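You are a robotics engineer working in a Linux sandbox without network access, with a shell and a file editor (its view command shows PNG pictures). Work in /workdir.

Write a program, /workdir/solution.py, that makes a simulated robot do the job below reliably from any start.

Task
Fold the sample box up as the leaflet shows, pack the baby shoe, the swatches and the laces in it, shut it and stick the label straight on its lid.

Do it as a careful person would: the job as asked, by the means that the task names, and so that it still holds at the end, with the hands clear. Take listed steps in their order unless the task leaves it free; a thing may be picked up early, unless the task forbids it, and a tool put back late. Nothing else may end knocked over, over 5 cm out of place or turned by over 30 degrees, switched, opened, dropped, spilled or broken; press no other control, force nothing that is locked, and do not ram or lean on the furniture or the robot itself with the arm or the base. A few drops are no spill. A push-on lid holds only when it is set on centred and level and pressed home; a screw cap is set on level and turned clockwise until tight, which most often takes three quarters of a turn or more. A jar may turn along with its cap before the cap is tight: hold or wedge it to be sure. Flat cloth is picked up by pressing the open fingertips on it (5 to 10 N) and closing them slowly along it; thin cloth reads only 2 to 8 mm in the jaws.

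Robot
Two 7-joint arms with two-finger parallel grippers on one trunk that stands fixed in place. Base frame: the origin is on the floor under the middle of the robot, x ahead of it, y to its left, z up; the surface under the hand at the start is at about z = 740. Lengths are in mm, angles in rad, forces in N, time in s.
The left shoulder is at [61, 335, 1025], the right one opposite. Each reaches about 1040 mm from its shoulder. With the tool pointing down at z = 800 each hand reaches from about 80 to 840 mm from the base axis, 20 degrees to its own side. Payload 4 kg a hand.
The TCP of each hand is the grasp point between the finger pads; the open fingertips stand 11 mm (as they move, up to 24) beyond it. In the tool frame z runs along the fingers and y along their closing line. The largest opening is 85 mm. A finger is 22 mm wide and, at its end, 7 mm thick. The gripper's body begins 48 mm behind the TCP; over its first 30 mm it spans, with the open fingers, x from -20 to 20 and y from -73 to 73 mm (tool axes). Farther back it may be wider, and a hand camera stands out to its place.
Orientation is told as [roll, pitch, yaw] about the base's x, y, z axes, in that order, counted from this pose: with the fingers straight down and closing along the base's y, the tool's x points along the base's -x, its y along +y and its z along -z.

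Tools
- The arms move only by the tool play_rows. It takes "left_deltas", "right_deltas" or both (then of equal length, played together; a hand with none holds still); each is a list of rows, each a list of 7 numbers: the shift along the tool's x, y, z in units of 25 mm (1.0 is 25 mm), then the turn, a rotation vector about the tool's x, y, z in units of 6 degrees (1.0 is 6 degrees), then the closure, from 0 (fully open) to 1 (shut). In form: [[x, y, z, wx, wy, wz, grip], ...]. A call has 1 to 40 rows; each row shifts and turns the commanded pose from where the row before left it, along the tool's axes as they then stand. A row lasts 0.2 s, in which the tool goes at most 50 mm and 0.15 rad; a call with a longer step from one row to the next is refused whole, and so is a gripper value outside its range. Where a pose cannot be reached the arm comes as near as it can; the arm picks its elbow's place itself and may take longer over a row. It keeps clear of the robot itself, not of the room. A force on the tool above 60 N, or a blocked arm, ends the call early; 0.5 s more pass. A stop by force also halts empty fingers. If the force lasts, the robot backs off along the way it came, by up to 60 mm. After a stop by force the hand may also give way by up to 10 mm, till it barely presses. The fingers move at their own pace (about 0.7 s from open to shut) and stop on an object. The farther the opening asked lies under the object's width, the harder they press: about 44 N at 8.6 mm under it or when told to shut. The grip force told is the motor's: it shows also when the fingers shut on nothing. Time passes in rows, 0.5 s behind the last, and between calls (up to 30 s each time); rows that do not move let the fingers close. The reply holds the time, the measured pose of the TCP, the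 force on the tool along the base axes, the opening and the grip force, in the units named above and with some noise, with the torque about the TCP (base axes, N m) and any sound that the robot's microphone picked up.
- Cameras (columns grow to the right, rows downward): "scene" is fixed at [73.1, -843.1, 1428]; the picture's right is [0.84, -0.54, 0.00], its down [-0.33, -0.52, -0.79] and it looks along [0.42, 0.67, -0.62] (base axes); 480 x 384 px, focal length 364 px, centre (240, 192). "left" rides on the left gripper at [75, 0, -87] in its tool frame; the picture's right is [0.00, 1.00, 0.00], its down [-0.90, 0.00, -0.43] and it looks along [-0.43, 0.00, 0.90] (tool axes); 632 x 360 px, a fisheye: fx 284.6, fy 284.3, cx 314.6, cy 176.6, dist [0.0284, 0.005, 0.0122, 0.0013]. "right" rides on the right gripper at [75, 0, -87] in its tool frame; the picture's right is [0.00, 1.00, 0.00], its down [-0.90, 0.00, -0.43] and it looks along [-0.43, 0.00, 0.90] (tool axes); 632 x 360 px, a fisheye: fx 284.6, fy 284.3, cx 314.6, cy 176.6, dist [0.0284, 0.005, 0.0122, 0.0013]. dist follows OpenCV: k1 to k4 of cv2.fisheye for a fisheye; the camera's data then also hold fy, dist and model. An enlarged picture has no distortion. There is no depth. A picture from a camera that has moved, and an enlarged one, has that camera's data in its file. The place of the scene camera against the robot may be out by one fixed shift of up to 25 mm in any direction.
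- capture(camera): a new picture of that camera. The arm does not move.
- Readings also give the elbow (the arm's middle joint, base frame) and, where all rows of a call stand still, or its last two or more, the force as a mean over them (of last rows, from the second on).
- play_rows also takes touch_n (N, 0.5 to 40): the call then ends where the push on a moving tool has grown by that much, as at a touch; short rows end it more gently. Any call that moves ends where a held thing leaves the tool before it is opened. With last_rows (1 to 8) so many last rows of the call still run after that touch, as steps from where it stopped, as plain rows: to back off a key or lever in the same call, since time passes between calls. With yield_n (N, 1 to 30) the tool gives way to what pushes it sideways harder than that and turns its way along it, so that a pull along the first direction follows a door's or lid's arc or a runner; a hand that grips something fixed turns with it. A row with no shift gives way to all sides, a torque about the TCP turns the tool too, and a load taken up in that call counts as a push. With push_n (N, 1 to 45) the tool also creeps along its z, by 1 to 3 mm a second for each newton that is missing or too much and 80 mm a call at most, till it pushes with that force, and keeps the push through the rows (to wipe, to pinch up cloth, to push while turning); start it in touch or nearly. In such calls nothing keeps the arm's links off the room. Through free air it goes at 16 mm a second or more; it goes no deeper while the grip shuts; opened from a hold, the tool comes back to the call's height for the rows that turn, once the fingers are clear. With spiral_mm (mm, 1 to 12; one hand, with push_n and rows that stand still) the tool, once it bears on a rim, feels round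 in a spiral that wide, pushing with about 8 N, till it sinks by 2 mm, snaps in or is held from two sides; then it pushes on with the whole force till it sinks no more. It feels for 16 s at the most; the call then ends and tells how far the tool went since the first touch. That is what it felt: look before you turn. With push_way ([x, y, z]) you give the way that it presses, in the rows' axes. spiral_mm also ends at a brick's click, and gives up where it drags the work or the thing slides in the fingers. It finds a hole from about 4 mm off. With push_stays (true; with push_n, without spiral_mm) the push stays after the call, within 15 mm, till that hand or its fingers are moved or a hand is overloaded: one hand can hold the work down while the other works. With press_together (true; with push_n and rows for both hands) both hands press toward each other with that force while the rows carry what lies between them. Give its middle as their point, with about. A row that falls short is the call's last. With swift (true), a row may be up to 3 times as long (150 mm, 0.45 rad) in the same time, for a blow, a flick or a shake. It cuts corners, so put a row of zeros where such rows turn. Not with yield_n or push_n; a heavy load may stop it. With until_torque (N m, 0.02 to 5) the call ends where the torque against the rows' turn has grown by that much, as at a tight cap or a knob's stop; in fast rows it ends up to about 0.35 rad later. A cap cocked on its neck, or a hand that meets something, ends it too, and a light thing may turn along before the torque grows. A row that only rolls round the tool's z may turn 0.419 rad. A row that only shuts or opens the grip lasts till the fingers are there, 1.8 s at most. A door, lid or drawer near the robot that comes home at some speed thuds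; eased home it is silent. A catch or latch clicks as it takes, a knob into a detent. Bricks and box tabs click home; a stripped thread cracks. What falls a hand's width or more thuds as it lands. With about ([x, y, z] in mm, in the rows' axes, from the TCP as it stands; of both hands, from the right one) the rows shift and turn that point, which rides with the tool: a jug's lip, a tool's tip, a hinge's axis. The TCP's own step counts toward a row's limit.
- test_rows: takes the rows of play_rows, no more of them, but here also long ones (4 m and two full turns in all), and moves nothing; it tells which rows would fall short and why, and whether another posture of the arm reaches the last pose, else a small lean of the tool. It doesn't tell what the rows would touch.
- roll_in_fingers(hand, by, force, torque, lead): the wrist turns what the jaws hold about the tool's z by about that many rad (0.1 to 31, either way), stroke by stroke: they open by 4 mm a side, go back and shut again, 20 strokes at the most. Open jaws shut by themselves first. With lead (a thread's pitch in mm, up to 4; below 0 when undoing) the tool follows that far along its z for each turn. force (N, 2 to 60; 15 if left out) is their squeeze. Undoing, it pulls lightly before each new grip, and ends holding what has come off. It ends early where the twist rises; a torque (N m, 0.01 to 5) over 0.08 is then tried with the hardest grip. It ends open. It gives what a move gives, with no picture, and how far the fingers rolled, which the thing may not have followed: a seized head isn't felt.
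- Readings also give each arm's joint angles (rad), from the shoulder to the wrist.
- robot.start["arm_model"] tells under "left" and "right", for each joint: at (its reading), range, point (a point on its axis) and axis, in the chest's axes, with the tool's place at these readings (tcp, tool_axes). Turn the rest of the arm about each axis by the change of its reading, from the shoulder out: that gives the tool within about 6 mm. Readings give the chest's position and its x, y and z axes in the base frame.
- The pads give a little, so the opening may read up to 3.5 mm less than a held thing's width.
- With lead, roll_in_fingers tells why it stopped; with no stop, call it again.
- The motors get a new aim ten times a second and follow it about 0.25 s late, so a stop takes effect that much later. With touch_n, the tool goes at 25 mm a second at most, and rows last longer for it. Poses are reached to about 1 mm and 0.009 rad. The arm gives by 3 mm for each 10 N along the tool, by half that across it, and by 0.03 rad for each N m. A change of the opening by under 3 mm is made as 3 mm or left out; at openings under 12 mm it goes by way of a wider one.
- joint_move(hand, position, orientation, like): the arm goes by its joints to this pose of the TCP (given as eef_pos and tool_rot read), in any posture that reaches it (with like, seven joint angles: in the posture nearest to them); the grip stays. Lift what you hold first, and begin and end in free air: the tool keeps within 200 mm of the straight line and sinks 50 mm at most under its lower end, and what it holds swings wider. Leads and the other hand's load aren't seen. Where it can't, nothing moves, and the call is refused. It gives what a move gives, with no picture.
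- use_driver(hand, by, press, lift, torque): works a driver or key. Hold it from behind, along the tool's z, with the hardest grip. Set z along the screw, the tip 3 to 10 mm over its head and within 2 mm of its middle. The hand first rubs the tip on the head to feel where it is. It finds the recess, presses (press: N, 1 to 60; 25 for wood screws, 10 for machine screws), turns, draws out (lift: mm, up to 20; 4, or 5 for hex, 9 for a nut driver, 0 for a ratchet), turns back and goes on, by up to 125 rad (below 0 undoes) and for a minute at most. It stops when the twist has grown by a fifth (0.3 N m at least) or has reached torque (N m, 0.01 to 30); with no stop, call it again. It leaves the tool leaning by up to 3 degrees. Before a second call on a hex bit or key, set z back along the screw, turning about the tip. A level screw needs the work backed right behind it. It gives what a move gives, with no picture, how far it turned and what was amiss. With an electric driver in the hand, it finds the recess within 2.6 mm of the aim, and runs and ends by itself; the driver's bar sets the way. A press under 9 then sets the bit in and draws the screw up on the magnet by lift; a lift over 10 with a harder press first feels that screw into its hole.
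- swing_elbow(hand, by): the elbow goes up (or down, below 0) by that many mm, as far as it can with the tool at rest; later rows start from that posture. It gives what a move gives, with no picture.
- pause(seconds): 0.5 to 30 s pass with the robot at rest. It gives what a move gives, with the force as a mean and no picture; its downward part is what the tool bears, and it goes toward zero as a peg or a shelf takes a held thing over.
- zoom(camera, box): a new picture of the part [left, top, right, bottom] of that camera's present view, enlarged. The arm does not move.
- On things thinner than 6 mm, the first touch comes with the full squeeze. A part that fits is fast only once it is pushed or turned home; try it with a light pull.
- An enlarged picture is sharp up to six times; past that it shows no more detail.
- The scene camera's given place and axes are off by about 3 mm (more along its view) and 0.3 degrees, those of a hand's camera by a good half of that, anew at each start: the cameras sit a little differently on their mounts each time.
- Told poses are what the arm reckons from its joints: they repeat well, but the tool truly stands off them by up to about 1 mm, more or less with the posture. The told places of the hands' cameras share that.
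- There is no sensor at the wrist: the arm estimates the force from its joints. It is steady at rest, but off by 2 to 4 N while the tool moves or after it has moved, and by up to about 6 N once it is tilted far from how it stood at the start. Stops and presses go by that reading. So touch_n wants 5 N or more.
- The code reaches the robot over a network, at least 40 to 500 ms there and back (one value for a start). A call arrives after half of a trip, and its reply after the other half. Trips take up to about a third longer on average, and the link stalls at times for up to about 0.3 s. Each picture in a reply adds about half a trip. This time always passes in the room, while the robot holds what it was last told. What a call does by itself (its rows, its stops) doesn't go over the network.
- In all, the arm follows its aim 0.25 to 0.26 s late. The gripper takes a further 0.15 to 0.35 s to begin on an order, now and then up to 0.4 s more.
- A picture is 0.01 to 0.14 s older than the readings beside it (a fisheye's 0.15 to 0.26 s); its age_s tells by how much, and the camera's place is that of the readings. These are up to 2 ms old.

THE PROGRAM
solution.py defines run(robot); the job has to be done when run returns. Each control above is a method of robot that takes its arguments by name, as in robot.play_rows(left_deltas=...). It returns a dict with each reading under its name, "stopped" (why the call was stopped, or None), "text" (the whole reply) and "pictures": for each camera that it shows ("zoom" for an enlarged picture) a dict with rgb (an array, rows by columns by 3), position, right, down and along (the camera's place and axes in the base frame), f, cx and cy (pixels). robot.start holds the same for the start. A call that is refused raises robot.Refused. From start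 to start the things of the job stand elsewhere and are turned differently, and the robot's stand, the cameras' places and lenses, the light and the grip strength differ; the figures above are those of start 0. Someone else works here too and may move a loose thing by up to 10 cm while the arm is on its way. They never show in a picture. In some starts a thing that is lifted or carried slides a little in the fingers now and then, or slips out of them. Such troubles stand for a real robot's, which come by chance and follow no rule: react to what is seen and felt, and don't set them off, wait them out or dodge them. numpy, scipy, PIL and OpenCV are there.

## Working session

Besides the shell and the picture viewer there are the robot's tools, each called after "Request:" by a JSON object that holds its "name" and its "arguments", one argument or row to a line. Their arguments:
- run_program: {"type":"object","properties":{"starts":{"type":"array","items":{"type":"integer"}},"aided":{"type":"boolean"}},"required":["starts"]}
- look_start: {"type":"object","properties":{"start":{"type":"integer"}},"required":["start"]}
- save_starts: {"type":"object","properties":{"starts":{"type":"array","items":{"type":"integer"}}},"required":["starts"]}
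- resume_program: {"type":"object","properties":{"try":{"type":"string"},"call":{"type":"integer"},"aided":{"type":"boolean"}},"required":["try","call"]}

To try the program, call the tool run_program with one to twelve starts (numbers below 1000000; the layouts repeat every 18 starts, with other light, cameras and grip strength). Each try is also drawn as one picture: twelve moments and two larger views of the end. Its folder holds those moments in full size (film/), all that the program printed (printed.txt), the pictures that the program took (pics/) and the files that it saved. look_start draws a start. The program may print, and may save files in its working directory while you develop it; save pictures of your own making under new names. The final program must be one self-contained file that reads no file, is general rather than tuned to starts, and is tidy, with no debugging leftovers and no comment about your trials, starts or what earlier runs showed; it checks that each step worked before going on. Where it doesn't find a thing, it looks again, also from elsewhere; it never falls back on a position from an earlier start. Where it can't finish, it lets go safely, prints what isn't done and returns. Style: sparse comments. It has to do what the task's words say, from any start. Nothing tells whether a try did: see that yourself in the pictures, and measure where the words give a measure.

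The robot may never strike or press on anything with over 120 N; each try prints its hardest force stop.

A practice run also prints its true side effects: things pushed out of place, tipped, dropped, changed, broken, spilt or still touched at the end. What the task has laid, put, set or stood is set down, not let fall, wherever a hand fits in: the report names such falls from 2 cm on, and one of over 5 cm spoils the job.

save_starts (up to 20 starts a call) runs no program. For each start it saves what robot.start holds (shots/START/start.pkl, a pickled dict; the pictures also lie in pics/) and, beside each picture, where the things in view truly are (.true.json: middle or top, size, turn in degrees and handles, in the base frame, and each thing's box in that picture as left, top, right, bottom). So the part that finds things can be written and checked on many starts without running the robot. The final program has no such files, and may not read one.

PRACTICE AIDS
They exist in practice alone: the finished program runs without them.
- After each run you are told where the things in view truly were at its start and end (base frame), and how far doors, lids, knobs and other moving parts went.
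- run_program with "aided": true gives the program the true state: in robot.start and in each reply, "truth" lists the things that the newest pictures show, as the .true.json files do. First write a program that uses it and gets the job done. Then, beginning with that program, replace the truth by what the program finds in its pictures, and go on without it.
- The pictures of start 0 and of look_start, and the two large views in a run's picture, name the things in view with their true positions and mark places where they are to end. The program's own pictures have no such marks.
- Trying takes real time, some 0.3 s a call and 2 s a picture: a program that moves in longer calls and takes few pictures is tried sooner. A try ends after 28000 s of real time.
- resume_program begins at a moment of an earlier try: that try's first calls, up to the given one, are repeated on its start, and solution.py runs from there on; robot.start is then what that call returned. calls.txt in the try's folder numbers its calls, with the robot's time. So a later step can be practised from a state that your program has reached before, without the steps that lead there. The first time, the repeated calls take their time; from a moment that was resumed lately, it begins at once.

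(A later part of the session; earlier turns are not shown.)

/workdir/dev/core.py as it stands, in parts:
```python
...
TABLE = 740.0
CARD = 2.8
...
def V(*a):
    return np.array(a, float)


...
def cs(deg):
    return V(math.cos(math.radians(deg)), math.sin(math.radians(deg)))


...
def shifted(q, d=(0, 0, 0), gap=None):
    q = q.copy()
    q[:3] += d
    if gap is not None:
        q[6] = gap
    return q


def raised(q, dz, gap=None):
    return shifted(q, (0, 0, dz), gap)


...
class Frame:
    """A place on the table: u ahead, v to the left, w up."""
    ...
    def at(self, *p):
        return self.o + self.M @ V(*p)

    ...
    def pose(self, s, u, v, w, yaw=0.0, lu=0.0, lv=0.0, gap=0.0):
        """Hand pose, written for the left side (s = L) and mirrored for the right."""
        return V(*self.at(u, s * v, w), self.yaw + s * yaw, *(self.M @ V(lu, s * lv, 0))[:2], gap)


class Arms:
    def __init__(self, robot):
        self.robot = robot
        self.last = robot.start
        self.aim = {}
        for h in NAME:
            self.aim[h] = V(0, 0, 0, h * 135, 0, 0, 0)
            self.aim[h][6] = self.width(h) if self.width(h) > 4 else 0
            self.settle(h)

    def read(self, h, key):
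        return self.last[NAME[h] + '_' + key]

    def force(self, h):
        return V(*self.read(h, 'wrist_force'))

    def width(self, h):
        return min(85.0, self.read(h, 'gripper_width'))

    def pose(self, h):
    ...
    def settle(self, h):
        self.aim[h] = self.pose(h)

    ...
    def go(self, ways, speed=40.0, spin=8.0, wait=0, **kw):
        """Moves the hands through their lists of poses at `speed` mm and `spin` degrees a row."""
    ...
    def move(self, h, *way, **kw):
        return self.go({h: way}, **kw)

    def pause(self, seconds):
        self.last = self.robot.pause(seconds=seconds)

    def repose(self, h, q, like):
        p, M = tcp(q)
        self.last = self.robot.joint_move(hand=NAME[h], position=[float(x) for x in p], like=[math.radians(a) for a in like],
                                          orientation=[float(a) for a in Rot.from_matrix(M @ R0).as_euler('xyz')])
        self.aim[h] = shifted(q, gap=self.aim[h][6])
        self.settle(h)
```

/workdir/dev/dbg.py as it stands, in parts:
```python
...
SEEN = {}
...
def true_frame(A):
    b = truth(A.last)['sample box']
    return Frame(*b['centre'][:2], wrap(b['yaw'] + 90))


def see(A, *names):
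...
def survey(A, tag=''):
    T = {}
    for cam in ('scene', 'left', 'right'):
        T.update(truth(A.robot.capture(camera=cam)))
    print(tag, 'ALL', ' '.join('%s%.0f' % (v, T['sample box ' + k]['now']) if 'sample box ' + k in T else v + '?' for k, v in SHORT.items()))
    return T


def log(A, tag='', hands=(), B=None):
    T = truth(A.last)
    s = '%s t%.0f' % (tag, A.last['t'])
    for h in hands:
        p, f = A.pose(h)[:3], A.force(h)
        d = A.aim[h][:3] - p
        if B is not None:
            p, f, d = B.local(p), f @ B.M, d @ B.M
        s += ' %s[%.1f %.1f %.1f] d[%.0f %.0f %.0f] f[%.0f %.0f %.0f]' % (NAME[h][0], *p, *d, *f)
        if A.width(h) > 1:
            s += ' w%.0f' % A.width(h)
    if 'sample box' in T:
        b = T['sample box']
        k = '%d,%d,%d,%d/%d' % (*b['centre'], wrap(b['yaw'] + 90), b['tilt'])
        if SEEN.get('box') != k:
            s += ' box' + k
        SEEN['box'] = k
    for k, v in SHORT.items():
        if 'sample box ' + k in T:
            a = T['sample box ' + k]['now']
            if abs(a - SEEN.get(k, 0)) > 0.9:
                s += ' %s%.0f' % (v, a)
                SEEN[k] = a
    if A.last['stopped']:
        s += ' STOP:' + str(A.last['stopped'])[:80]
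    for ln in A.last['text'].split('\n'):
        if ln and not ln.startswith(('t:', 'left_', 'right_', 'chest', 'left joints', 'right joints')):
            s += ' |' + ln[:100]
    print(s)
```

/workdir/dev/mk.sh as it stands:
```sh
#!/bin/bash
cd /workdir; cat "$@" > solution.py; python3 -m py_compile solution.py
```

```bash
cd /workdir; cat > dev/ops.py <<'E'


def travel(A, goals, z=130.0):
    """Up, across and down to the goals; ends at rest in free air."""
    ways = {}
    for h, q in goals.items():
        a = A.aim[h]
        top = max(TABLE + z, 0)
        ways[h] = [raised(a, max(0, top - a[2])), raised(q, max(0, top - q[2])), q]
    A.go(ways, speed=45, spin=8.4)
    for h in goals:
        A.settle(h)


def press(A, h, q, n, bias=(0, 0, 0)):
    A.move(h, raised(q, -n * 0.5), speed=8)
    f = A.force(h) - V(*bias)
    A.move(h, shifted(A.aim[h], (f[0] * 0.5, f[1] * 0.5, np.clip((f[2] - n) * 0.5, -6, 6))), speed=8)


class Crease:
    """Fingertip poses in the plane across a crease; e points from the crease out along the flat flap."""

    def __init__(self, B, s, at, e, yaw):
        self.B, self.s, self.at, self.e, self.yaw = B, s, V(*at), V(*e), yaw

    def tip(self, x, w, lean=0.0, gap=0.0):
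        return self.B.pose(self.s, *(self.at + self.e * x), w, self.yaw, *(self.e * lean), gap)

    def corner(self, a, r):
        c, sn = cs(a)
        return self.tip(r * c + 1.4 * sn + 6.5, 1.4 + r * sn - 1.4 * c)

    def out(self):
        return self.B.M @ V(self.e[0], self.s * self.e[1], 0)


def arc(a0, a1, r, step=8.0):
    return np.linspace(a0, a1, int(abs(math.radians(a1 - a0)) * r / step) + 2)[1:]


def peel(A, h, C, length, pre, end):
    A.move(h, raised(C.corner(0, length + 7), -0.8), raised(C.corner(0, length - pre(0)), -0.8), speed=5)
    give = (A.pose(h) - A.aim[h])[:3] @ C.out()
    length += np.clip(give - pre(0), -4, 4)
    log(A, 'push L%.1f' % length, [h, -h], C.B)
    A.move(h, *[C.corner(a, length - pre(a)) for a in [0, *arc(0, 20, length, 6)]])
    log(A, 'a20', [h], C.B)
    A.move(h, *[C.corner(a, length - pre(a)) for a in arc(20, end, length, 10)])
    log(A, 'a%d' % end, [h], C.B)


def front_wall(A, B):
    hq = B.pose(L, 42, 25, CARD, 180)
    C = Crease(B, L, (-64, 25), (-1, 0), -270)
    travel(A, {L: raised(hq, 6), R: raised(C.corner(0, 74.5), 6)}, 80)
    press(A, L, hq, 35, -4 * C.out())
    peel(A, R, C, 67.5, lambda a: 10, 68)
    A.move(R, raised(A.aim[R], 25), speed=20)
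    log(A, 'rel', [R], B)
    C = Crease(B, L, (-64, -62), (-1, 0), -270)
    edge = lambda a: C.tip(67.5 * cs(a)[0] + 16, 67.5 * cs(a)[1] - 13)
    A.move(R, C.tip(85, 85), C.tip(85, 15), speed=35)
    A.move(R, *map(edge, range(25, 80, 10)), *[C.corner(a, 50) for a in (105, 120, 133)], speed=12)
    log(A, 'over', [R], B)
    return C


def drag(A, B, goal):
    h = R
    P = lambda F, w, gap: F.pose(R, -66, 30, w, 270, gap=gap)
    travel(A, {h: P(B, 45, 60), -h: B.pose(-h, 0, 220, 200, 180)}, 110)
    A.move(h, P(B, 45, 0), wait=5)
    log(A, 'pinch', [h], B)
    A.move(h, P(goal, 45, 0), speed=15, spin=3)
    A.move(h, P(goal, 45, 40), wait=3)
    A.move(h, P(goal, 130, 40))
    log(A, 'dragged', [h], goal)


def back_wall(A, B, s):
    hq = B.pose(s, 0, 45, CARD, 0)
    hq[3] = B.yaw
    C = Crease(B, s, (64, 102), (1, 0), 270)
    travel(A, {-s: raised(hq, 6), s: raised(C.corner(0, 189.5), 6)}, 110)
    press(A, -s, hq, 33, -3 * C.out())
    peel(A, s, C, 182.5, lambda a: 6 + a / 30, 85)
    A.move(s, raised(A.aim[s], 30), speed=20)
    log(A, 'rel', [s], B)
    hq = B.pose(-s, 0, 205, CARD, 270, gap=85)
    edge = lambda a: C.tip(182 * cs(a)[0] + 16, 182 * cs(a)[1] - 16)
    A.go({-s: [raised(A.aim[-s], 130), raised(hq, 110), raised(hq, 6)], s: [C.tip(200, 215), C.tip(200, 55)]}, speed=45)
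    A.settle(-s)
    press(A, -s, hq, 33)
    log(A, 'hold', [-s], B)
    A.move(s, *map(edge, range(25, 85, 6)), *[C.corner(a, 163) for a in range(97, 142, 6)], speed=20)
    log(A, 'over', [s], B)
    return C
E
cat > dev/e6.py <<'E'


def run(robot):
    A = Arms(robot)
    B = true_frame(A)
    x = int(B.o[0])
    A.repose(R, B.pose(R, -100, 150, 230, 270), (20, 30, 0, 80, 0, 70, -130))
    A.repose(L, B.pose(L, 40, 100, 230, 180), (20, 30, 0, 80, 0, 70, -30))
    see(A, 'front wall', 'back wall')
    if x == 499:
        hq = B.pose(L, 42, 25, CARD, 180)
        C = Crease(B, L, (-64, 25), (-1, 0), -270)
        travel(A, {L: raised(hq, 6), R: raised(C.corner(0, 74.5), 6)}, 80)
        press(A, L, hq, 35, -4 * C.out())
        peel(A, R, C, 67.5, lambda a: 10, 68)
        A.move(R, raised(A.aim[R], 25), speed=20)
        log(A, 'rel', [R], B)
        C = Crease(B, L, (-64, -62), (-1, 0), -270)
        edge = lambda a: C.tip(67.5 * cs(a)[0] + 16, 67.5 * cs(a)[1] - 13)
        A.move(R, C.tip(85, 85), C.tip(85, 15), speed=35)
        for dwell in (0, 0, 5, 10, 20, 40):
            A.move(R, *map(edge, range(25, 80, 10)), C.corner(88, 50), speed=20)
            log(A, 'in', [R], B)
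            for _ in range(dwell // 5):
                A.pause(5)
            log(A, 'dwelt%d' % dwell, [R], B)
            A.move(R, *map(edge, range(75, 20, -25)), speed=30)
            log(A, 'out', [R], B)
        return
    C = front_wall(A, B)
    A.pause(5)
    A.move(R, C.corner(105, 50), C.tip(45, 55), C.tip(45, 120), speed=25)
    log(A, 'front done', [R], B)
    B = true_frame(A)
    goal = Frame(440, B.o[1], 0)
    drag(A, B, goal)
    B = true_frame(A)
    see(A, 'lid', 'back wall')
    C = back_wall(A, B, L)
    A.pause(5)
    log(A, 'dwelt', [L], B)
    A.move(L, *[C.corner(a, 163) for a in range(125, 60, -15)], speed=40)
    log(A, 'back done', [L], B)
    survey(A)
E
dev/mk.sh dev/core.py dev/dbg.py dev/ops.py dev/e6.py
```

```text
(no output)
```

Request:
{"name": "run_program", "arguments": {
  "starts": [14,15],
  "aided": true
}}

```text
start 14: the program ran to its end; ended at 148 s after 40 calls; force stops 1, the hardest at 60 N; side effects: sample box is still touched; picture: runs/015_start14/film.png
truly, at the start (base frame, mm): sample box middle [499.0, 31.0, 741.0], turned -87.0 degrees; baby shoe middle [430.0, -272.0, 762.0], turned 92.0 degrees; sample box inside top [503.0, 31.0, 743.0], turned -87.0 degrees; swatches middle [657.0, -300.0, 748.0], turned 6.0 degrees; laces middle [415.0, 345.0, 749.0], turned -164.0 degrees; label middle [535.0, 404.0, 815.0], turned -80.0 degrees; sample box left inner wall middle [487.0, 232.0, 741.0], turned to 0.0 degrees (shut 90.0, open 0.0); label feeder middle [571.0, 410.0, 777.0], turned -80.0 degrees; sample box left wall top middle [489.0, 195.0, 741.0], turned to 0.0 degrees (shut 90.0, open 0.0); sample box right inner wall middle [511.0, -171.0, 741.0], turned to 0.0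 degrees (shut 90.0, open 0.0); sample box right wall top middle [509.0, -134.0, 741.0], turned to 0.0 degrees (shut 90.0, open 0.0); sample box right outer wall middle [506.0, -97.0, 741.0], turned to 0.0 degrees (shut 90.0, open 0.0); sample box left outer wall middle [491.0, 158.0, 741.0], turned to 0.0 degrees (shut 90.0, open 0.0); sample box left back ear middle [588.0, 155.0, 741.0], turned to 0.0 degrees (shut 90.0, open 0.0); sample box right back ear middle [602.0, -82.0, 741.0], turned to 0.0 degrees (shut 90.0, open 0.0); sample box right front ear middle [409.0, -94.0, 741.0], turned to -0.0 degrees (shut 90.0, open 0.0)
truly, at the end (base frame, mm): sample box middle [501.0, 30.0, 741.0], turned -87.0 degrees; baby shoe middle [430.0, -272.0, 762.0], turned 92.0 degrees; sample box inside top [505.0, 31.0, 743.0], turned -87.0 degrees; swatches middle [657.0, -300.0, 748.0], turned 6.0 degrees; laces middle [415.0, 345.0, 749.0], turned -164.0 degrees; label middle [535.0, 404.0, 815.0], turned -80.0 degrees; sample box back wall middle [599.0, 36.0, 741.0], turned to 0.0 degrees (shut 90.0, open 0.0); sample box right front ear middle [413.0, -94.0, 753.0], turned to -0.0 degrees (shut 90.0, open 0.0); sample box front wall middle [406.0, 25.0, 754.0], turned to 21.1 degrees (shut 90.0, open 0.0); sample box left back ear middle [591.0, 155.0, 742.0], turned to 0.0 degrees (shut 90.0, open 0.0); sample box left outer wall middle [493.0, 158.0, 741.0], turned to 0.0 degrees (shut 90.0, open 0.0); sample box left wall top middle [491.0, 195.0, 741.0], turned to -0.0 degrees (shut 90.0, open 0.0); sample box right back ear middle [604.0, -83.0, 741.0], turned to 0.0 degrees (shut 90.0, open 0.0); sample box lid middle [695.0, 42.0, 741.0], turned to -0.0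 degrees (shut 90.0, open 0.0); sample box right outer wall middle [508.0, -97.0, 741.0], turned to 0.0 degrees (shut 90.0, open 0.0); sample box left front ear middle [400.0, 143.0, 753.0], turned to -0.0 degrees (shut 90.0, open 0.0)
truly, parts that move: sample box left inner wall turns from 90 (shut) to 0 (open) degrees: 0 at the start, 0 to 0 on the way, 0 at the end; sample box left wall top turns from 90 (shut) to 0 (open) degrees: 0 at the start, 0 to 0 on the way, -0 at the end; sample box right inner wall turns from 90 (shut) to 0 (open) degrees: 0 at the start, 0 to 0 on the way, 0 at the end; sample box right wall top turns from 90 (shut) to 0 (open) degrees: 0 at the start, 0 to 0 on the way, -0 at the end; sample box right outer wall turns from 90 (shut) to 0 (open) degrees: 0 at the start, 0 to 0 on the way, 0 at the end; sample box left outer wall turns from 90 (shut) to 0 (open) degrees: 0 at the start, 0 to 0 on the way, 0 at the end; sample box left back ear turns from 90 (shut) to 0 (open) degrees: 0 at the start, 0 to 0 on the way, 0 at the end; sample box right back ear turns from 90 (shut) to 0 (open) degrees: 0 at the start, 0 to 0 on the way, 0 at the end
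not listed ('front wall', 'back wall')
push L66.2 t32 r[-136.7 25.0 0.4] d[9 0 -1] f[-12 -1 2] l[43.1 24.8 2.7] d[-6 3 -20] f[1 2 29] box499,31,741,3/0
a20 t34 r[-133.5 24.8 17.3] d[10 0 2] f[-11 -1 -1] box500,30,741,3/0 F14
a68 t36 r[-104.8 25.2 56.1] d[12 -0 -3] f[-11 -3 11] box501,30,741,3/0 F56 |right hand out of reach, approached as far as the arm can: row 6 (row 6: the arm would meet the othe
rel t37 r[-103.7 25.3 56.7] d[11 -0 21] f[-11 -3 11] |right hand out of reach, approached as far as the arm can: row 1 (row 1: the arm would meet the othe
in t41 r[-73.5 -61.8 50.7] d[-0 -0 1] f[2 0 -1] F26 |stops so far: 1, the hardest at 60 N
dwelt0 t41 r[-73.5 -61.8 50.7] d[-0 -0 1] f[2 0 -1] |stops so far: 1, the hardest at 60 N
out t42 r[-140.6 -62.0 15.0] d[-1 0 1] f[1 -0 -0] F21 |stops so far: 1, the hardest at 60 N
in t45 r[-73.1 -62.1 50.9] d[-1 0 0] f[2 0 0] |stops so far: 1, the hardest at 60 N
dwelt0 t45 r[-73.1 -62.1 50.9] d[-1 0 0] f[2 0 0] |stops so far: 1, the hardest at 60 N
out t46 r[-141.2 -61.9 15.5] d[0 -0 0] f[1 -2 -1] |stops so far: 1, the hardest at 60 N
in t49 r[-73.4 -62.1 50.6] d[-0 0 1] f[1 -0 -1] |stops so far: 1, the hardest at 60 N
dwelt5 t54 r[-73.6 -62.1 50.8] d[-0 0 1] f[1 -0 -1] |stops so far: 1, the hardest at 60 N
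out t56 r[-140.9 -61.4 15.7] d[-0 -1 -0] f[1 -1 0] |stops so far: 1, the hardest at 60 N
in t58 r[-73.2 -61.9 51.1] d[-0 -0 0] f[1 -1 -0] |stops so far: 1, the hardest at 60 N
dwelt10 t70 r[-73.3 -61.8 51.2] d[-0 -0 0] f[1 -1 -0] |stops so far: 1, the hardest at 60 N
out t71 r[-140.6 -61.5 15.9] d[-1 -0 -0] f[0 0 0] |stops so far: 1, the hardest at 60 N
in t74 r[-72.4 -62.0 51.2] d[-1 -0 0] f[0 -0 -0] |stops so far: 1, the hardest at 60 N
dwelt20 t97 r[-72.6 -61.8 51.4] d[-1 -0 -0] f[-0 -0 -0] |stops so far: 1, the hardest at 60 N
out t98 r[-140.8 -62.0 15.5] d[-0 0 0] f[1 1 -1] |stops so far: 1, the hardest at 60 N
in t100 r[-72.6 -61.6 51.3] d[-1 -0 0] f[1 0 0] |stops so far: 1, the hardest at 60 N
dwelt40 t147 r[-72.8 -61.5 51.5] d[-1 -1 -0] f[1 0 -0] |stops so far: 1, the hardest at 60 N
out t148 r[-140.3 -62.1 15.7] d[-1 0 -0] f[1 -1 -1] |stops so far: 1, the hardest at 60 N

start 15: the program ran to its end; ended at 109 s after 40 calls; force stops 1, the hardest at 60 N; side effects: sample box right inner is still touched; picture: runs/015_start15/film.png
truly, at the start (base frame, mm): sample box middle [467.0, 13.0, 741.0], turned -80.0 degrees; baby shoe middle [415.0, -290.0, 762.0], turned -107.0 degrees; sample box inside top [471.0, 14.0, 743.0], turned -80.0 degrees; swatches middle [553.0, -280.0, 748.0], turned 145.0 degrees; laces middle [466.0, 316.0, 749.0], turned 51.0 degrees; label middle [586.0, 327.0, 815.0], turned -86.0 degrees; sample box right inner wall middle [502.0, -186.0, 741.0], turned to 0.0 degrees (shut 90.0, open 0.0); sample box right wall top middle [496.0, -150.0, 741.0], turned to 0.0 degrees (shut 90.0, open 0.0); sample box right outer wall middle [489.0, -113.0, 741.0], turned to 0.0 degrees (shut 90.0, open 0.0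); sample box right front ear middle [392.0, -121.0, 741.0], turned to -0.0 degrees (shut 90.0, open 0.0); sample box left inner wall middle [432.0, 211.0, 741.0], turned to 0.0 degrees (shut 90.0, open 0.0); sample box left wall top middle [438.0, 175.0, 741.0], turned to 0.0 degrees (shut 90.0, open 0.0); sample box right back ear middle [583.0, -87.0, 741.0], turned to 0.0 degrees (shut 90.0, open 0.0); sample box left back ear middle [542.0, 147.0, 741.0], turned to 0.0 degrees (shut 90.0, open 0.0); label feeder middle [623.0, 330.0, 777.0], turned -86.0 degrees; sample box left outer wall middle [445.0, 138.0, 741.0], turned to 0.0 degrees (shut 90.0, open 0.0)
truly, at the end (base frame, mm): sample box middle [471.0, 13.0, 742.0], turned -80.0 degrees; baby shoe middle [415.0, -290.0, 762.0], turned -107.0 degrees; sample box inside top [475.0, 13.0, 743.0], turned -80.0 degrees; swatches middle [553.0, -280.0, 748.0], turned 145.0 degrees; laces middle [466.0, 316.0, 749.0], turned 51.0 degrees; label middle [586.0, 327.0, 815.0], turned -86.0 degrees; sample box right inner wall middle [507.0, -186.0, 741.0], turned to 0.4 degrees (shut 90.0, open 0.0); sample box right wall top middle [500.0, -150.0, 741.0], turned to -0.3 degrees (shut 90.0, open 0.0); sample box right outer wall middle [493.0, -113.0, 742.0], turned to -0.0 degrees (shut 90.0, open 0.0); sample box right back ear middle [587.0, -87.0, 742.0], turned to 0.0 degrees (shut 90.0, open 0.0); sample box right front ear middle [397.0, -121.0, 742.0], turned to -0.0 degrees (shut 90.0, open 0.0); sample box left lid wing middle [644.0, 153.0, 747.0], turned to 0.8 degrees (shut 90.0, open 0.0); sample box left back ear middle [545.0, 147.0, 742.0], turned to 0.0 degrees (shut 90.0, open 0.0); sample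 box lid middle [662.0, 47.0, 746.0], turned to 4.3 degrees (shut 90.0, open 0.0); sample box back wall middle [567.0, 30.0, 742.0], turned to -0.0 degrees (shut 90.0, open 0.0); sample box right lid wing middle [682.0, -58.0, 746.0], turned to 0.1 degrees (shut 90.0, open 0.0)
truly, parts that move: sample box right inner wall turns from 90 (shut) to 0 (open) degrees: 0 at the start, 0 to 0.4 on the way, 0.4 at the end; sample box right wall top turns from 90 (shut) to 0 (open) degrees: 0 at the start, -0.3 to 0 on the way, -0.3 at the end; sample box right outer wall turns from 90 (shut) to 0 (open) degrees: 0 at the start, 0 to 0.3 on the way, -0 at the end; sample box right front ear turns from 90 (shut) to 0 (open) degrees: -0 at the start, -0 to -0 on the way, -0 at the end; sample box left inner wall turns from 90 (shut) to 0 (open) degrees: 0 at the start, 0 to 0 on the way, -0 at the end; sample box left wall top turns from 90 (shut) to 0 (open) degrees: 0 at the start, 0 to 0 on the way, -0 at the end; sample box right back ear turns from 90 (shut) to 0 (open) degrees: 0 at the start, 0 to 0 on the way, 0 at the end; sample box left back ear turns from 90 (shut) to 0 (open) degrees: 0 at the start, 0 to 0 on the way, 0 at the end
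not listed ('front wall', 'back wall')
push L66.5 t32 r[-137.0 25.1 0.5] d[9 -0 -1] f[-13 -0 7] l[43.4 25.3 2.5] d[-7 4 -18] f[2 3 30] box467,13,741,10/0
a20 t33 r[-134.7 25.1 0.6] d[0 0 0] f[2 1 3] box471,13,741,10/0 STOP:stopped in row 3 (left hand): the force on the tool passed its limit at 60 N (th |stops so far: 1, the hardest at 60 N |stopped in row 3 (left hand): the force on the tool passed its limit at 60 N (the readings are from 
a68 t35 r[-94.1 24.9 53.4] d[1 0 -0] f[2 1 0] |stops so far: 1, the hardest at 60 N
rel t36 r[-93.7 25.1 78.6] d[1 -0 -0] f[2 0 0] |stops so far: 1, the hardest at 60 N
over t42 r[-38.4 -62.6 39.1] d[1 1 -0] f[1 0 1] |stops so far: 1, the hardest at 60 N
front done t50 r[-110.4 -62.2 120.5] d[1 0 -1] f[1 2 1] |stops so far: 1, the hardest at 60 N
pinch t54 r[-65.7 -29.7 44.5] d[-0 -0 0] f[2 1 2] |stops so far: 1, the hardest at 60 N
dragged t59 r[-66.0 -29.6 130.1] d[0 -0 -0] f[2 1 2] w40 |stops so far: 1, the hardest at 60 N
not listed ('lid', 'back wall')
push L181.1 t72 l[251.6 101.5 1.5] d[-5 0 -2] f[10 1 0] r[0.4 45.3 2.9] d[-2 -3 -19] f[-4 -1 32] |stops so far: 1, the hardest at 60 N
a20 t76 l[239.0 103.2 61.9] d[-4 -1 -2] f[8 1 1] B12 Lid13 LW4 |stops so far: 1, the hardest at 60 N
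a85 t81 l[87.1 101.5 173.3] d[-0 1 -0] f[-0 1 0] B0 |stops so far: 1, the hardest at 60 N
rel t82 l[87.4 102.2 203.7] d[-1 -0 -1] f[-2 1 -0] |stops so far: 1, the hardest at 60 N
hold t94 r[1.1 -205.6 2.7] d[-5 -1 -17] f[-3 -0 32] w85 box471,13,742,10/0 Lid4 LW1 |stops so far: 1, the hardest at 60 N
over t99 l[-51.3 102.1 109.1] d[-0 -0 0] f[-1 2 1] |stops so far: 1, the hardest at 60 N
dwelt t105 l[-51.2 102.2 109.4] d[-0 -0 -0] f[-1 2 1] |stops so far: 1, the hardest at 60 N
back done t107 l[140.9 101.8 148.2] d[-0 0 0] f[-1 2 -1] |stops so far: 1, the hardest at 60 N
 ALL F? B-0 Lid4 T? LFe? LBe0 RFe-0 RBe0 LO? LT? LI? RO-0 RT-0 RI0 LW1 RW0
```

```bash
cd /workdir; head -30 runs/015_start14/calls.txt | cut -c1-400; echo; sed -n 8,14p runs/015_start15/calls.txt | cut -c1-600; ls runs/015_start14/film
```

```text
1 14.0 s joint_move
2 23.7 s joint_move
3 24.0 s capture
4 24.4 s capture
5 24.8 s capture
6 27.6 s play_rows
7 29.0 s play_rows
8 29.9 s play_rows
9 31.9 s play_rows
10 33.7 s play_rows
11 35.6 s play_rows
12 36.6 s play_rows
13 38.6 s play_rows
14 41.1 s play_rows
15 42.5 s play_rows
16 44.9 s play_rows
17 46.2 s play_rows
18 48.6 s play_rows
19 54.4 s pause
20 55.7 s play_rows
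21 58.3 s play_rows
22 64.0 s pause
23 69.8 s pause
24 71.2 s play_rows
25 73.5 s play_rows
26 79.3 s pause
27 85.1 s pause
28 90.8 s pause
29 96.6 s pause
30 98.0 s play_rows

8 30.2 s play_rows
9 32.1 s play_rows
10 33.4 s play_rows
11 35.3 s play_rows
12 36.5 s play_rows
13 38.2 s play_rows
14 41.6 s play_rows
00_0s.png
01_24s.png
02_30s.png
03_36s.png
04_46s.png
05_64s.png
06_79s.png
07_91s.png
08_106s.png
09_112s.png
10_135s.png
11_148s.png
```

View /workdir/runs/015_start14/film.png

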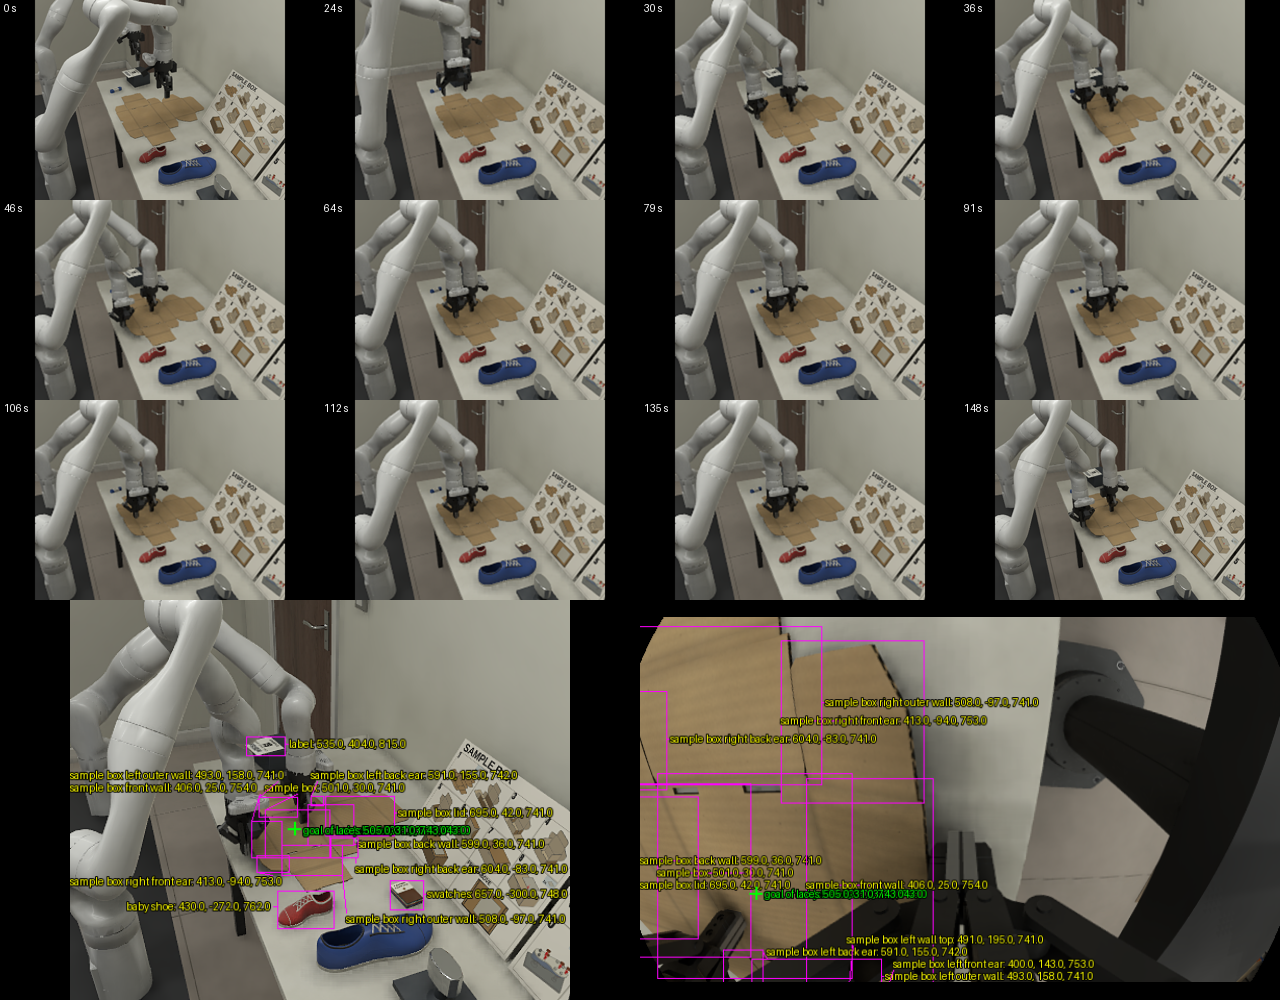

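```bash
cd /workdir; python3 - <<'E'
import re
s=open('dev/core.py').read()
s=s.replace("""            self.aim[h] = V(0, 0, 0, h * 135, 0, 0, 0)
            self.aim[h][6] = self.width(h) if self.width(h) > 4 else 0
""","""            roll = math.degrees(self.read(h, 'joint angles')[6])
            self.aim[h] = V(0, 0, 0, h * (150 - roll), 0, 0, self.width(h) if self.width(h) > 4 else 0)
""")
open('dev/core.py','w').write(s)
s=open('dev/dbg.py').read()
s=s.replace("""            s += ' |' + ln[:100]""","""            if SEEN.get(ln) is None or not ln.startswith('stops so'):
                s += ' |' + ln[:260]
            SEEN[ln] = 1""").replace("str(A.last['stopped'])[:80]","''")
open('dev/dbg.py','w').write(s)
E
cat > dev/e7.py <<'E'


def run(robot):
    A = Arms(robot)
    B = true_frame(A)
    x = int(B.o[0])
    if x == 499:
        hq = B.pose(L, 45, 40, CARD, 180, lv=15)
        C = Crease(B, L, (-64, -10), (-1, 0), -90)
        C.at[1] = -25
        travel(A, {L: raised(hq, 6), R: raised(C.corner(0, 74.5), 6)}, 80)
        see(A, 'front wall')
        press(A, L, hq, 24, -4 * C.out())
        peel(A, R, C, 67.5, lambda a: 10, 85)
        A.move(R, raised(A.aim[R], 25), speed=20)
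        log(A, 'rel', [R], B)
        C = Crease(B, L, (-64, -62), (-1, 0), -180)
        edge = lambda a: C.tip(67.5 * cs(a)[0] + 11, 67.5 * cs(a)[1] - 22)
        A.move(R, C.tip(85, 85), C.tip(85, 15), speed=35)
        for dwell in (0, 0, 5, 10, 20, 30):
            A.move(R, *map(edge, range(38, 100, 10)), speed=20)
            log(A, 'in', [R], B)
            if dwell:
                A.pause(dwell)
            log(A, 'dwelt%d' % dwell, [R], B)
            A.move(R, C.tip(40, 35), C.tip(75, 20), speed=30)
            log(A, 'out', [R], B)
    else:
        hq = B.pose(L, 0, 0, CARD, 0)
        travel(A, {L: raised(hq, 6), R: B.pose(R, 0, 260, 60, 0)}, 80)
        for d in (6, 12, 16, 20, 24, 28, 32, 36):
            stop = A.move(L, raised(hq, -d), speed=4, wait=2)
            log(A, 'd%d' % d, [L], B)
            if stop:
                break
        A.move(L, raised(hq, 20))
        A.settle(L)
        for name, lyaw, ryaw, du, dv in (('side00', 0, 0, 0, 1), ('side270', 270, 270, 0, 1), ('side180', 180, 180, 0, 1), ('front', 180, 270, -1, 0),
                                         ('diag', 180, 270, -0.7, 0.7), ('back', 0, 270, 0.7, 0.7)):
            A.go({R: [B.pose(R, 0, 260, 60, ryaw), B.pose(R, du * 240, dv * 240, 60, ryaw)], L: [B.pose(L, 0, 0, 20, lyaw)]})
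            rows = A.rows(R, [B.pose(R, du * 40, dv * 40, 60, ryaw)], 5.01, 8)
            t = robot.test_rows(right_deltas=[r[0] for r in rows])['text']
            print(name, t[:260].replace('\n', ' '), np.round(np.degrees(A.read(L, 'joint angles'))), np.round(np.degrees(A.read(R, 'joint angles'))))
E
dev/mk.sh dev/core.py dev/dbg.py dev/ops.py dev/e7.py
```

```text
(no output)
```

Request:
{"name": "run_program", "arguments": {
  "starts": [14,15],
  "aided": true
}}

```text
start 14: the program ran to its end; ended at 110 s after 25 calls; force stops 0; side effects: sample box is still touched; picture: runs/016_start14/film.png
truly, at the start (base frame, mm): sample box middle [499.0, 31.0, 741.0], turned -87.0 degrees; baby shoe middle [430.0, -272.0, 762.0], turned 92.0 degrees; sample box inside top [503.0, 31.0, 743.0], turned -87.0 degrees; swatches middle [657.0, -300.0, 748.0], turned 6.0 degrees; laces middle [415.0, 345.0, 749.0], turned -164.0 degrees; label middle [535.0, 404.0, 815.0], turned -80.0 degrees; sample box left inner wall middle [487.0, 232.0, 741.0], turned to 0.0 degrees (shut 90.0, open 0.0); label feeder middle [571.0, 410.0, 777.0], turned -80.0 degrees; sample box left wall top middle [489.0, 195.0, 741.0], turned to 0.0 degrees (shut 90.0, open 0.0); sample box right inner wall middle [511.0, -171.0, 741.0], turned to 0.0 degrees (shut 90.0, open 0.0); sample box right wall top middle [509.0, -134.0, 741.0], turned to 0.0 degrees (shut 90.0, open 0.0); sample box right outer wall middle [506.0, -97.0, 741.0], turned to 0.0 degrees (shut 90.0, open 0.0); sample box left outer wall middle [491.0, 158.0, 741.0], turned to 0.0 degrees (shut 90.0, open 0.0); sample box left back ear middle [588.0, 155.0, 741.0], turned to 0.0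 degrees (shut 90.0, open 0.0); sample box right back ear middle [602.0, -82.0, 741.0], turned to 0.0 degrees (shut 90.0, open 0.0); sample box right front ear middle [409.0, -94.0, 741.0], turned to -0.0 degrees (shut 90.0, open 0.0)
truly, at the end (base frame, mm): sample box middle [505.0, 30.0, 741.0], turned -85.0 degrees; baby shoe middle [430.0, -272.0, 762.0], turned 92.0 degrees; sample box inside top [509.0, 30.0, 743.0], turned -85.0 degrees; swatches middle [657.0, -300.0, 748.0], turned 6.0 degrees; laces middle [415.0, 345.0, 749.0], turned -164.0 degrees; label middle [535.0, 404.0, 815.0], turned -80.0 degrees; sample box back wall middle [603.0, 39.0, 742.0], turned to 0.0 degrees (shut 90.0, open 0.0); sample box front wall middle [408.0, 21.0, 746.0], turned to 7.3 degrees (shut 90.0, open 0.0); sample box right front ear middle [420.0, -97.0, 746.0], turned to 0.0 degrees (shut 90.0, open 0.0); sample box left back ear middle [590.0, 157.0, 742.0], turned to 0.1 degrees (shut 90.0, open 0.0); sample box left outer wall middle [493.0, 157.0, 742.0], turned to 0.1 degrees (shut 90.0, open 0.0); sample box left wall top middle [490.0, 194.0, 742.0], turned to -0.0 degrees (shut 90.0, open 0.0); sample box left front ear middle [398.0, 139.0, 746.0], turned to 0.0 degrees (shut 90.0, open 0.0); sample box lid middle [699.0, 48.0, 742.0], turned to -0.0 degrees (shut 90.0, open 0.0); sample box left inner wall middle [486.0, 231.0, 742.0], turned to -0.0 degrees (shut 90.0, open 0.0); sample box left lid wing middle [689.0, 155.0, 742.0], turned to 0.0 degrees (shut 90.0, open 0.0)
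truly, parts that move: sample box left inner wall turns from 90 (shut) to 0 (open) degrees: 0 at the start, 0 to 0 on the way, -0 at the end; sample box left wall top turns from 90 (shut) to 0 (open) degrees: 0 at the start, 0 to 0 on the way, -0 at the end; sample box right inner wall turns from 90 (shut) to 0 (open) degrees: 0 at the start, 0 to 0 on the way, 0 at the end; sample box right wall top turns from 90 (shut) to 0 (open) degrees: 0 at the start, 0 to 0 on the way, -0 at the end; sample box right outer wall turns from 90 (shut) to 0 (open) degrees: 0 at the start, 0 to 0.3 on the way, 0.2 at the end; sample box left outer wall turns from 90 (shut) to 0 (open) degrees: 0 at the start, 0 to 0.1 on the way, 0.1 at the end; sample box left back ear turns from 90 (shut) to 0 (open) degrees: 0 at the start, 0 to 0.1 on the way, 0.1 at the end; sample box right back ear turns from 90 (shut) to 0 (open) degrees: 0 at the start, 0 to 0 on the way, 0 at the end
push L64.6 t10 r[-135.1 -25.1 0.3] d[7 0 -1] f[-10 -2 5] l[46.5 40.3 3.3] d[-6 2 -13] f[2 1 20] box501,31,741,4/0
a20 t12 r[-129.2 -27.5 15.8] d[7 2 3] f[-8 -4 -3] box504,30,742,5/0 F14
a85 t15 r[-76.9 -25.4 55.7] d[0 0 -0] f[1 -0 -0] box506,30,741,5/0 F7
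rel t16 r[-76.9 -25.0 80.8] d[0 0 -0] f[1 1 -2]
in t22 r[-65.5 -62.2 45.0] d[-0 0 -0] f[2 -1 1]
dwelt0 t22 r[-65.5 -62.2 45.0] d[-0 0 -0] f[2 -1 1]
out t23 r[-139.4 -62.0 20.2] d[0 0 -0] f[2 0 0]
in t26 r[-66.1 -62.2 45.7] d[0 0 -1] f[1 -0 -1]
dwelt0 t26 r[-66.1 -62.2 45.7] d[0 0 -1] f[1 -0 -1]
out t27 r[-138.8 -61.6 20.6] d[-0 -0 -1] f[2 -1 0]
in t29 r[-65.7 -62.1 45.2] d[0 0 -0] f[1 1 -0]
dwelt5 t35 r[-65.7 -62.0 45.4] d[0 0 -1] f[1 1 -0]
out t37 r[-139.2 -62.2 20.5] d[0 0 -1] f[0 1 -0]
in t39 r[-66.5 -62.4 44.9] d[1 0 -0] f[-0 -0 -1]
dwelt10 t50 r[-65.8 -61.7 45.2] d[0 -0 -0] f[-0 -0 -1]
out t51 r[-139.4 -61.7 20.4] d[0 -0 -0] f[3 -1 0]
in t53 r[-65.6 -62.2 44.9] d[-0 0 -0] f[0 -0 0]
dwelt20 t74 r[-65.8 -62.1 45.3] d[0 0 -0] f[0 -0 0] box505,30,741,5/0
out t76 r[-139.1 -62.0 21.0] d[0 -0 -1] f[1 -0 -1]
in t78 r[-66.4 -62.2 44.7] d[1 0 0] f[1 -1 -0]
dwelt30 t109 r[-66.2 -61.7 45.3] d[1 -0 -0] f[1 -1 -1]
out t110 r[-139.5 -62.3 20.0] d[1 0 -0] f[1 -1 -1]

start 15: the program ran to its end; ended at 43 s after 21 calls; force stops 1, the hardest at 61 N; side effects: none; picture: runs/016_start15/film.png
truly, at the start (base frame, mm): sample box middle [467.0, 13.0, 741.0], turned -80.0 degrees; baby shoe middle [415.0, -290.0, 762.0], turned -107.0 degrees; sample box inside top [471.0, 14.0, 743.0], turned -80.0 degrees; swatches middle [553.0, -280.0, 748.0], turned 145.0 degrees; laces middle [466.0, 316.0, 749.0], turned 51.0 degrees; label middle [586.0, 327.0, 815.0], turned -86.0 degrees; sample box right inner wall middle [502.0, -186.0, 741.0], turned to 0.0 degrees (shut 90.0, open 0.0); sample box right wall top middle [496.0, -150.0, 741.0], turned to 0.0 degrees (shut 90.0, open 0.0); sample box right outer wall middle [489.0, -113.0, 741.0],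 turned to 0.0 degrees (shut 90.0, open 0.0); sample box right front ear middle [392.0, -121.0, 741.0], turned to -0.0 degrees (shut 90.0, open 0.0); sample box left inner wall middle [432.0, 211.0, 741.0], turned to 0.0 degrees (shut 90.0, open 0.0); sample box left wall top middle [438.0, 175.0, 741.0], turned to 0.0 degrees (shut 90.0, open 0.0); sample box right back ear middle [583.0, -87.0, 741.0], turned to 0.0 degrees (shut 90.0, open 0.0); sample box left back ear middle [542.0, 147.0, 741.0], turned to 0.0 degrees (shut 90.0, open 0.0); label feeder middle [623.0, 330.0, 777.0], turned -86.0 degrees; sample box left outer wall middle [445.0, 138.0, 741.0], turned to 0.0 degrees (shut 90.0, open 0.0)
truly, at the end (base frame, mm): sample box middle [467.0, 13.0, 741.0], turned -80.0 degrees; baby shoe middle [415.0, -290.0, 762.0], turned -107.0 degrees; sample box inside top [471.0, 13.0, 743.0], turned -80.0 degrees; swatches middle [553.0, -280.0, 748.0], turned 145.0 degrees; laces middle [466.0, 316.0, 749.0], turned 51.0 degrees; label middle [586.0, 327.0, 815.0], turned -86.0 degrees; sample box right lid wing middle [678.0, -59.0, 742.0], turned to 0.0 degrees (shut 90.0, open 0.0); sample box front wall middle [371.0, -4.0, 742.0], turned to 0.0 degrees (shut 90.0, open 0.0); sample box back wall middle [564.0, 30.0, 742.0], turned to 0.0 degrees (shut 90.0, open 0.0); sample box right back ear middle [583.0, -88.0, 742.0], turned to 0.0 degrees (shut 90.0, open 0.0); sample box left outer wall middle [445.0, 138.0, 742.0], turned to 0.0 degrees (shut 90.0, open 0.0); sample box right outer wall middle [489.0, -113.0, 742.0], turned to 0.0 degrees (shut 90.0, open 0.0); sample box left back ear middle [542.0, 146.0, 742.0], turned to 0.0 degrees (shut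 90.0, open 0.0); sample box left front ear middle [351.0, 113.0, 742.0], turned to 0.0 degrees (shut 90.0, open 0.0); sample box right front ear middle [393.0, -121.0, 742.0], turned to 0.0 degrees (shut 90.0, open 0.0); sample box left wall top middle [439.0, 175.0, 742.0], turned to -0.0 degrees (shut 90.0, open 0.0)
truly, parts that move: sample box right inner wall turns from 90 (shut) to 0 (open) degrees: 0 at the start, 0 to 0 on the way, -0 at the end; sample box right wall top turns from 90 (shut) to 0 (open) degrees: 0 at the start, 0 to 0 on the way, -0 at the end; sample box right outer wall turns from 90 (shut) to 0 (open) degrees: 0 at the start, 0 to 0 on the way, 0 at the end; sample box right front ear turns from 90 (shut) to 0 (open) degrees: -0 at the start, -0 to -0 on the way, 0 at the end; sample box left inner wall turns from 90 (shut) to 0 (open) degrees: 0 at the start, 0 to 0 on the way, 0 at the end; sample box left wall top turns from 90 (shut) to 0 (open) degrees: 0 at the start, 0 to 0 on the way, -0 at the end; sample box right back ear turns from 90 (shut) to 0 (open) degrees: 0 at the start, 0 to 0 on the way, 0 at the end; sample box left back ear turns from 90 (shut) to 0 (open) degrees: 0 at the start, 0 to 0 on the way, 0 at the end
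16 t7 l[0.6 0.5 2.4] d[-1 -0 -16] f[-6 9 30]
d20 t9 l[0.6 0.4 2.3] d[-1 -0 -20] f[-7 10 36]
d24 t10 l[0.6 0.4 2.3] d[-1 -0 -24] f[-9 13 43]
d28 t11 l[0.7 0.3 2.2] d[-1 -0 -27] f[-10 15 51]
d32 t13 l[1.8 -0.3 3.1] d[0 0 0] f[-1 3 1] STOP: |stops so far: 1, the hardest at 61 N |stopped in row 3 (left hand): the force on the tool passed its limit at 61 N (the readings are from after the stop); the commanded pose is now the measured one
side00 right hand would fall short: row 31, 32, 33, 34, 35, 36, 37, 38, 39, 40 (row 31: the arm would meet the other arm; short by 5.0 mm and 0.0 rad; no clear posture reaches the last pose from here; it does with the tool turned by [0.262, 0.052, 0.0] rad about the  [ 24.  48. -23.  90.  23.  46. 113.] [-17.  47. -50. 100.  44.  54. 139.]
side270 right hand would fall short: row 30, 31, 32, 33, 34, 35, 36, 37, 38, 39, 40 (row 30: the arm would meet the other arm; short by 4.0 mm and 0.0 rad; no clear posture reaches the last pose from here; it does with the tool turned by [0.262, 0.052, 0.0] rad about  [  64.   53.   46.   92.  -45.   55. -102.] [ 28.  37.  23. 102. -19.  45. -76.]
side180 right hand would fall short: row 31, 32, 33, 34, 35, 36, 37, 38, 39, 40 (row 31: the arm would meet the other arm; short by 5.0 mm and 0.0 rad; no clear posture reaches the last pose from here; it does with the tool turned by [0.262, 0.052, 0.0] rad about the  [ 52.  47.  24.  92. -24.  47. -28.] [ 12.  36.  -2. 101.   2.  43.  -5.]
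front right hand would fall short: row 23, 24, 25, 26, 27, 28, 29, 30, 31, 32, 33, 34, 35, 36, 37, 38, 39, 40 (row 23: the arm would meet the other arm; short by 5.0 mm and 0.0 rad; no clear posture reaches the last pose from here; it does with the tool turned by [0 [ 52.  47.  24.  92. -24.  47. -28.] [  78.   27.   24.  124.  -21.   33. -119.]
diag right hand would fall short: row 32, 33, 34, 35, 36, 37, 38, 39, 40 (row 32: the arm would meet the other arm; short by 5.0 mm and 0.0 rad; no clear posture reaches the last pose from here; it does with the tool turned by [0.209, -0.157, 0.0] rad about the bas [ 52.  47.  24.  92. -24.  47. -28.] [ 47.  24.  23. 131. -20.  29. -87.]
back right hand would fall short: row 31, 32, 33, 34, 35, 36, 37, 38, 39, 40 (row 31: the arm would meet the other arm; short by 5.0 mm and 0.0 rad; no clear posture reaches the last pose from here; it does with the tool turned by [0.157, 0.209, 0.0] rad about the  [ 24.  48. -23.  90.  24.  47. 114.] [ 28.  57.  23.  58. -21.  68. -87.]
```

```bash
cd /workdir; cat > dev/e8.py <<'E'


def run(robot):
    A = Arms(robot)
    B = true_frame(A)
    out = []
    def rec(h, tag):
        d = (A.pose(h) - A.aim[h])
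        out.append([h, tag, *A.read(h, 'joint angles'), *d[:6], *A.force(h), *A.read(h, 'ft_torque')])
    for h, u, v, yaw, lv in ((L, 0, 0, 0, 0), (L, -30, 60, 270, 20), (L, 150, 20, 180, 0), (R, 0, -30, 180, 0)):
        hq = B.pose(h, u, v, CARD, yaw, lv=lv)
        travel(A, {h: raised(hq, 6), -h: B.pose(-h, 0, 260, 160, 90)}, 80)
        rec(h, 0)
        for d in ((0, 0, -8), (0, 0, -14), (4, 0, -14), (-4, 0, -14), (0, 4, -14), (0, -4, -14), (0, 0, -14)):
            A.move(h, shifted(hq, d), speed=6, wait=3)
            rec(h, 1)
        A.move(h, raised(hq, 6), speed=6, wait=3)
        rec(h, 2)
    np.save('comp.npy', np.array(out))
E
dev/mk.sh dev/core.py dev/dbg.py dev/ops.py dev/e8.py
```

```text
(no output)
```

Request:
{"name": "run_program", "arguments": {
  "starts": [15],
  "aided": true
}}

```text
start 15: the program ran to its end; ended at 74 s after 36 calls; force stops 0; side effects: none; picture: runs/017_start15/film.png
truly, at the start (base frame, mm): sample box middle [467.0, 13.0, 741.0], turned -80.0 degrees; baby shoe middle [415.0, -290.0, 762.0], turned -107.0 degrees; sample box inside top [471.0, 14.0, 743.0], turned -80.0 degrees; swatches middle [553.0, -280.0, 748.0], turned 145.0 degrees; laces middle [466.0, 316.0, 749.0], turned 51.0 degrees; label middle [586.0, 327.0, 815.0], turned -86.0 degrees; sample box right inner wall middle [502.0, -186.0, 741.0], turned to 0.0 degrees (shut 90.0, open 0.0); sample box right wall top middle [496.0, -150.0, 741.0], turned to 0.0 degrees (shut 90.0, open 0.0); sample box right outer wall middle [489.0, -113.0, 741.0], turned to 0.0 degrees (shut 90.0, open 0.0); sample box right front ear middle [392.0, -121.0, 741.0], turned to -0.0 degrees (shut 90.0, open 0.0); sample box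 left inner wall middle [432.0, 211.0, 741.0], turned to 0.0 degrees (shut 90.0, open 0.0); sample box left wall top middle [438.0, 175.0, 741.0], turned to 0.0 degrees (shut 90.0, open 0.0); sample box right back ear middle [583.0, -87.0, 741.0], turned to 0.0 degrees (shut 90.0, open 0.0); sample box left back ear middle [542.0, 147.0, 741.0], turned to 0.0 degrees (shut 90.0, open 0.0); label feeder middle [623.0, 330.0, 777.0], turned -86.0 degrees; sample box left outer wall middle [445.0, 138.0, 741.0], turned to 0.0 degrees (shut 90.0, open 0.0)
truly, at the end (base frame, mm): sample box middle [471.0, 11.0, 741.0], turned -80.0 degrees; baby shoe middle [415.0, -290.0, 762.0], turned -107.0 degrees; sample box inside top [475.0, 12.0, 743.0], turned -80.0 degrees; swatches middle [553.0, -280.0, 748.0], turned 145.0 degrees; laces middle [466.0, 316.0, 749.0], turned 51.0 degrees; label middle [586.0, 327.0, 815.0], turned -86.0 degrees; sample box left outer wall middle [449.0, 136.0, 742.0], turned to 0.0 degrees (shut 90.0, open 0.0); sample box front wall middle [375.0, -6.0, 742.0], turned to 0.1 degrees (shut 90.0, open 0.0); sample box back wall middle [568.0, 28.0, 742.0], turned to 0.0 degrees (shut 90.0, open 0.0); sample box left front ear middle [355.0, 111.0, 742.0], turned to 0.0 degrees (shut 90.0, open 0.0); sample box left back ear middle [545.0, 145.0, 742.0], turned to 0.2 degrees (shut 90.0, open 0.0); sample box left wall top middle [442.0, 173.0, 742.0], turned to -0.0 degrees (shut 90.0, open 0.0); sample box right outer wall middle [493.0, -115.0, 742.0], turned to 0.0 degrees (shut 90.0, open 0.0); sample box left inner wall middle [436.0, 209.0, 742.0], turned to -0.0 degrees (shut 90.0, open 0.0); sample box right front ear middle [397.0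, -123.0, 742.0], turned to 0.0 degrees (shut 90.0, open 0.0); sample box right back ear middle [587.0, -89.0, 742.0], turned to 0.1 degrees (shut 90.0, open 0.0)
truly, parts that move: sample box right inner wall turns from 90 (shut) to 0 (open) degrees: 0 at the start, 0 to 0 on the way, -0 at the end; sample box right wall top turns from 90 (shut) to 0 (open) degrees: 0 at the start, 0 to 0 on the way, -0 at the end; sample box right outer wall turns from 90 (shut) to 0 (open) degrees: 0 at the start, 0 to 0.1 on the way, 0 at the end; sample box right front ear turns from 90 (shut) to 0 (open) degrees: -0 at the start, -0 to -0 on the way, 0 at the end; sample box left inner wall turns from 90 (shut) to 0 (open) degrees: 0 at the start, 0 to 0 on the way, -0 at the end; sample box left wall top turns from 90 (shut) to 0 (open) degrees: 0 at the start, 0 to 0 on the way, -0 at the end; sample box right back ear turns from 90 (shut) to 0 (open) degrees: 0 at the start, 0 to 0.1 on the way, 0.1 at the end; sample box left back ear turns from 90 (shut) to 0 (open) degrees: 0 at the start, 0 to 0.2 on the way, 0.2 at the end
```

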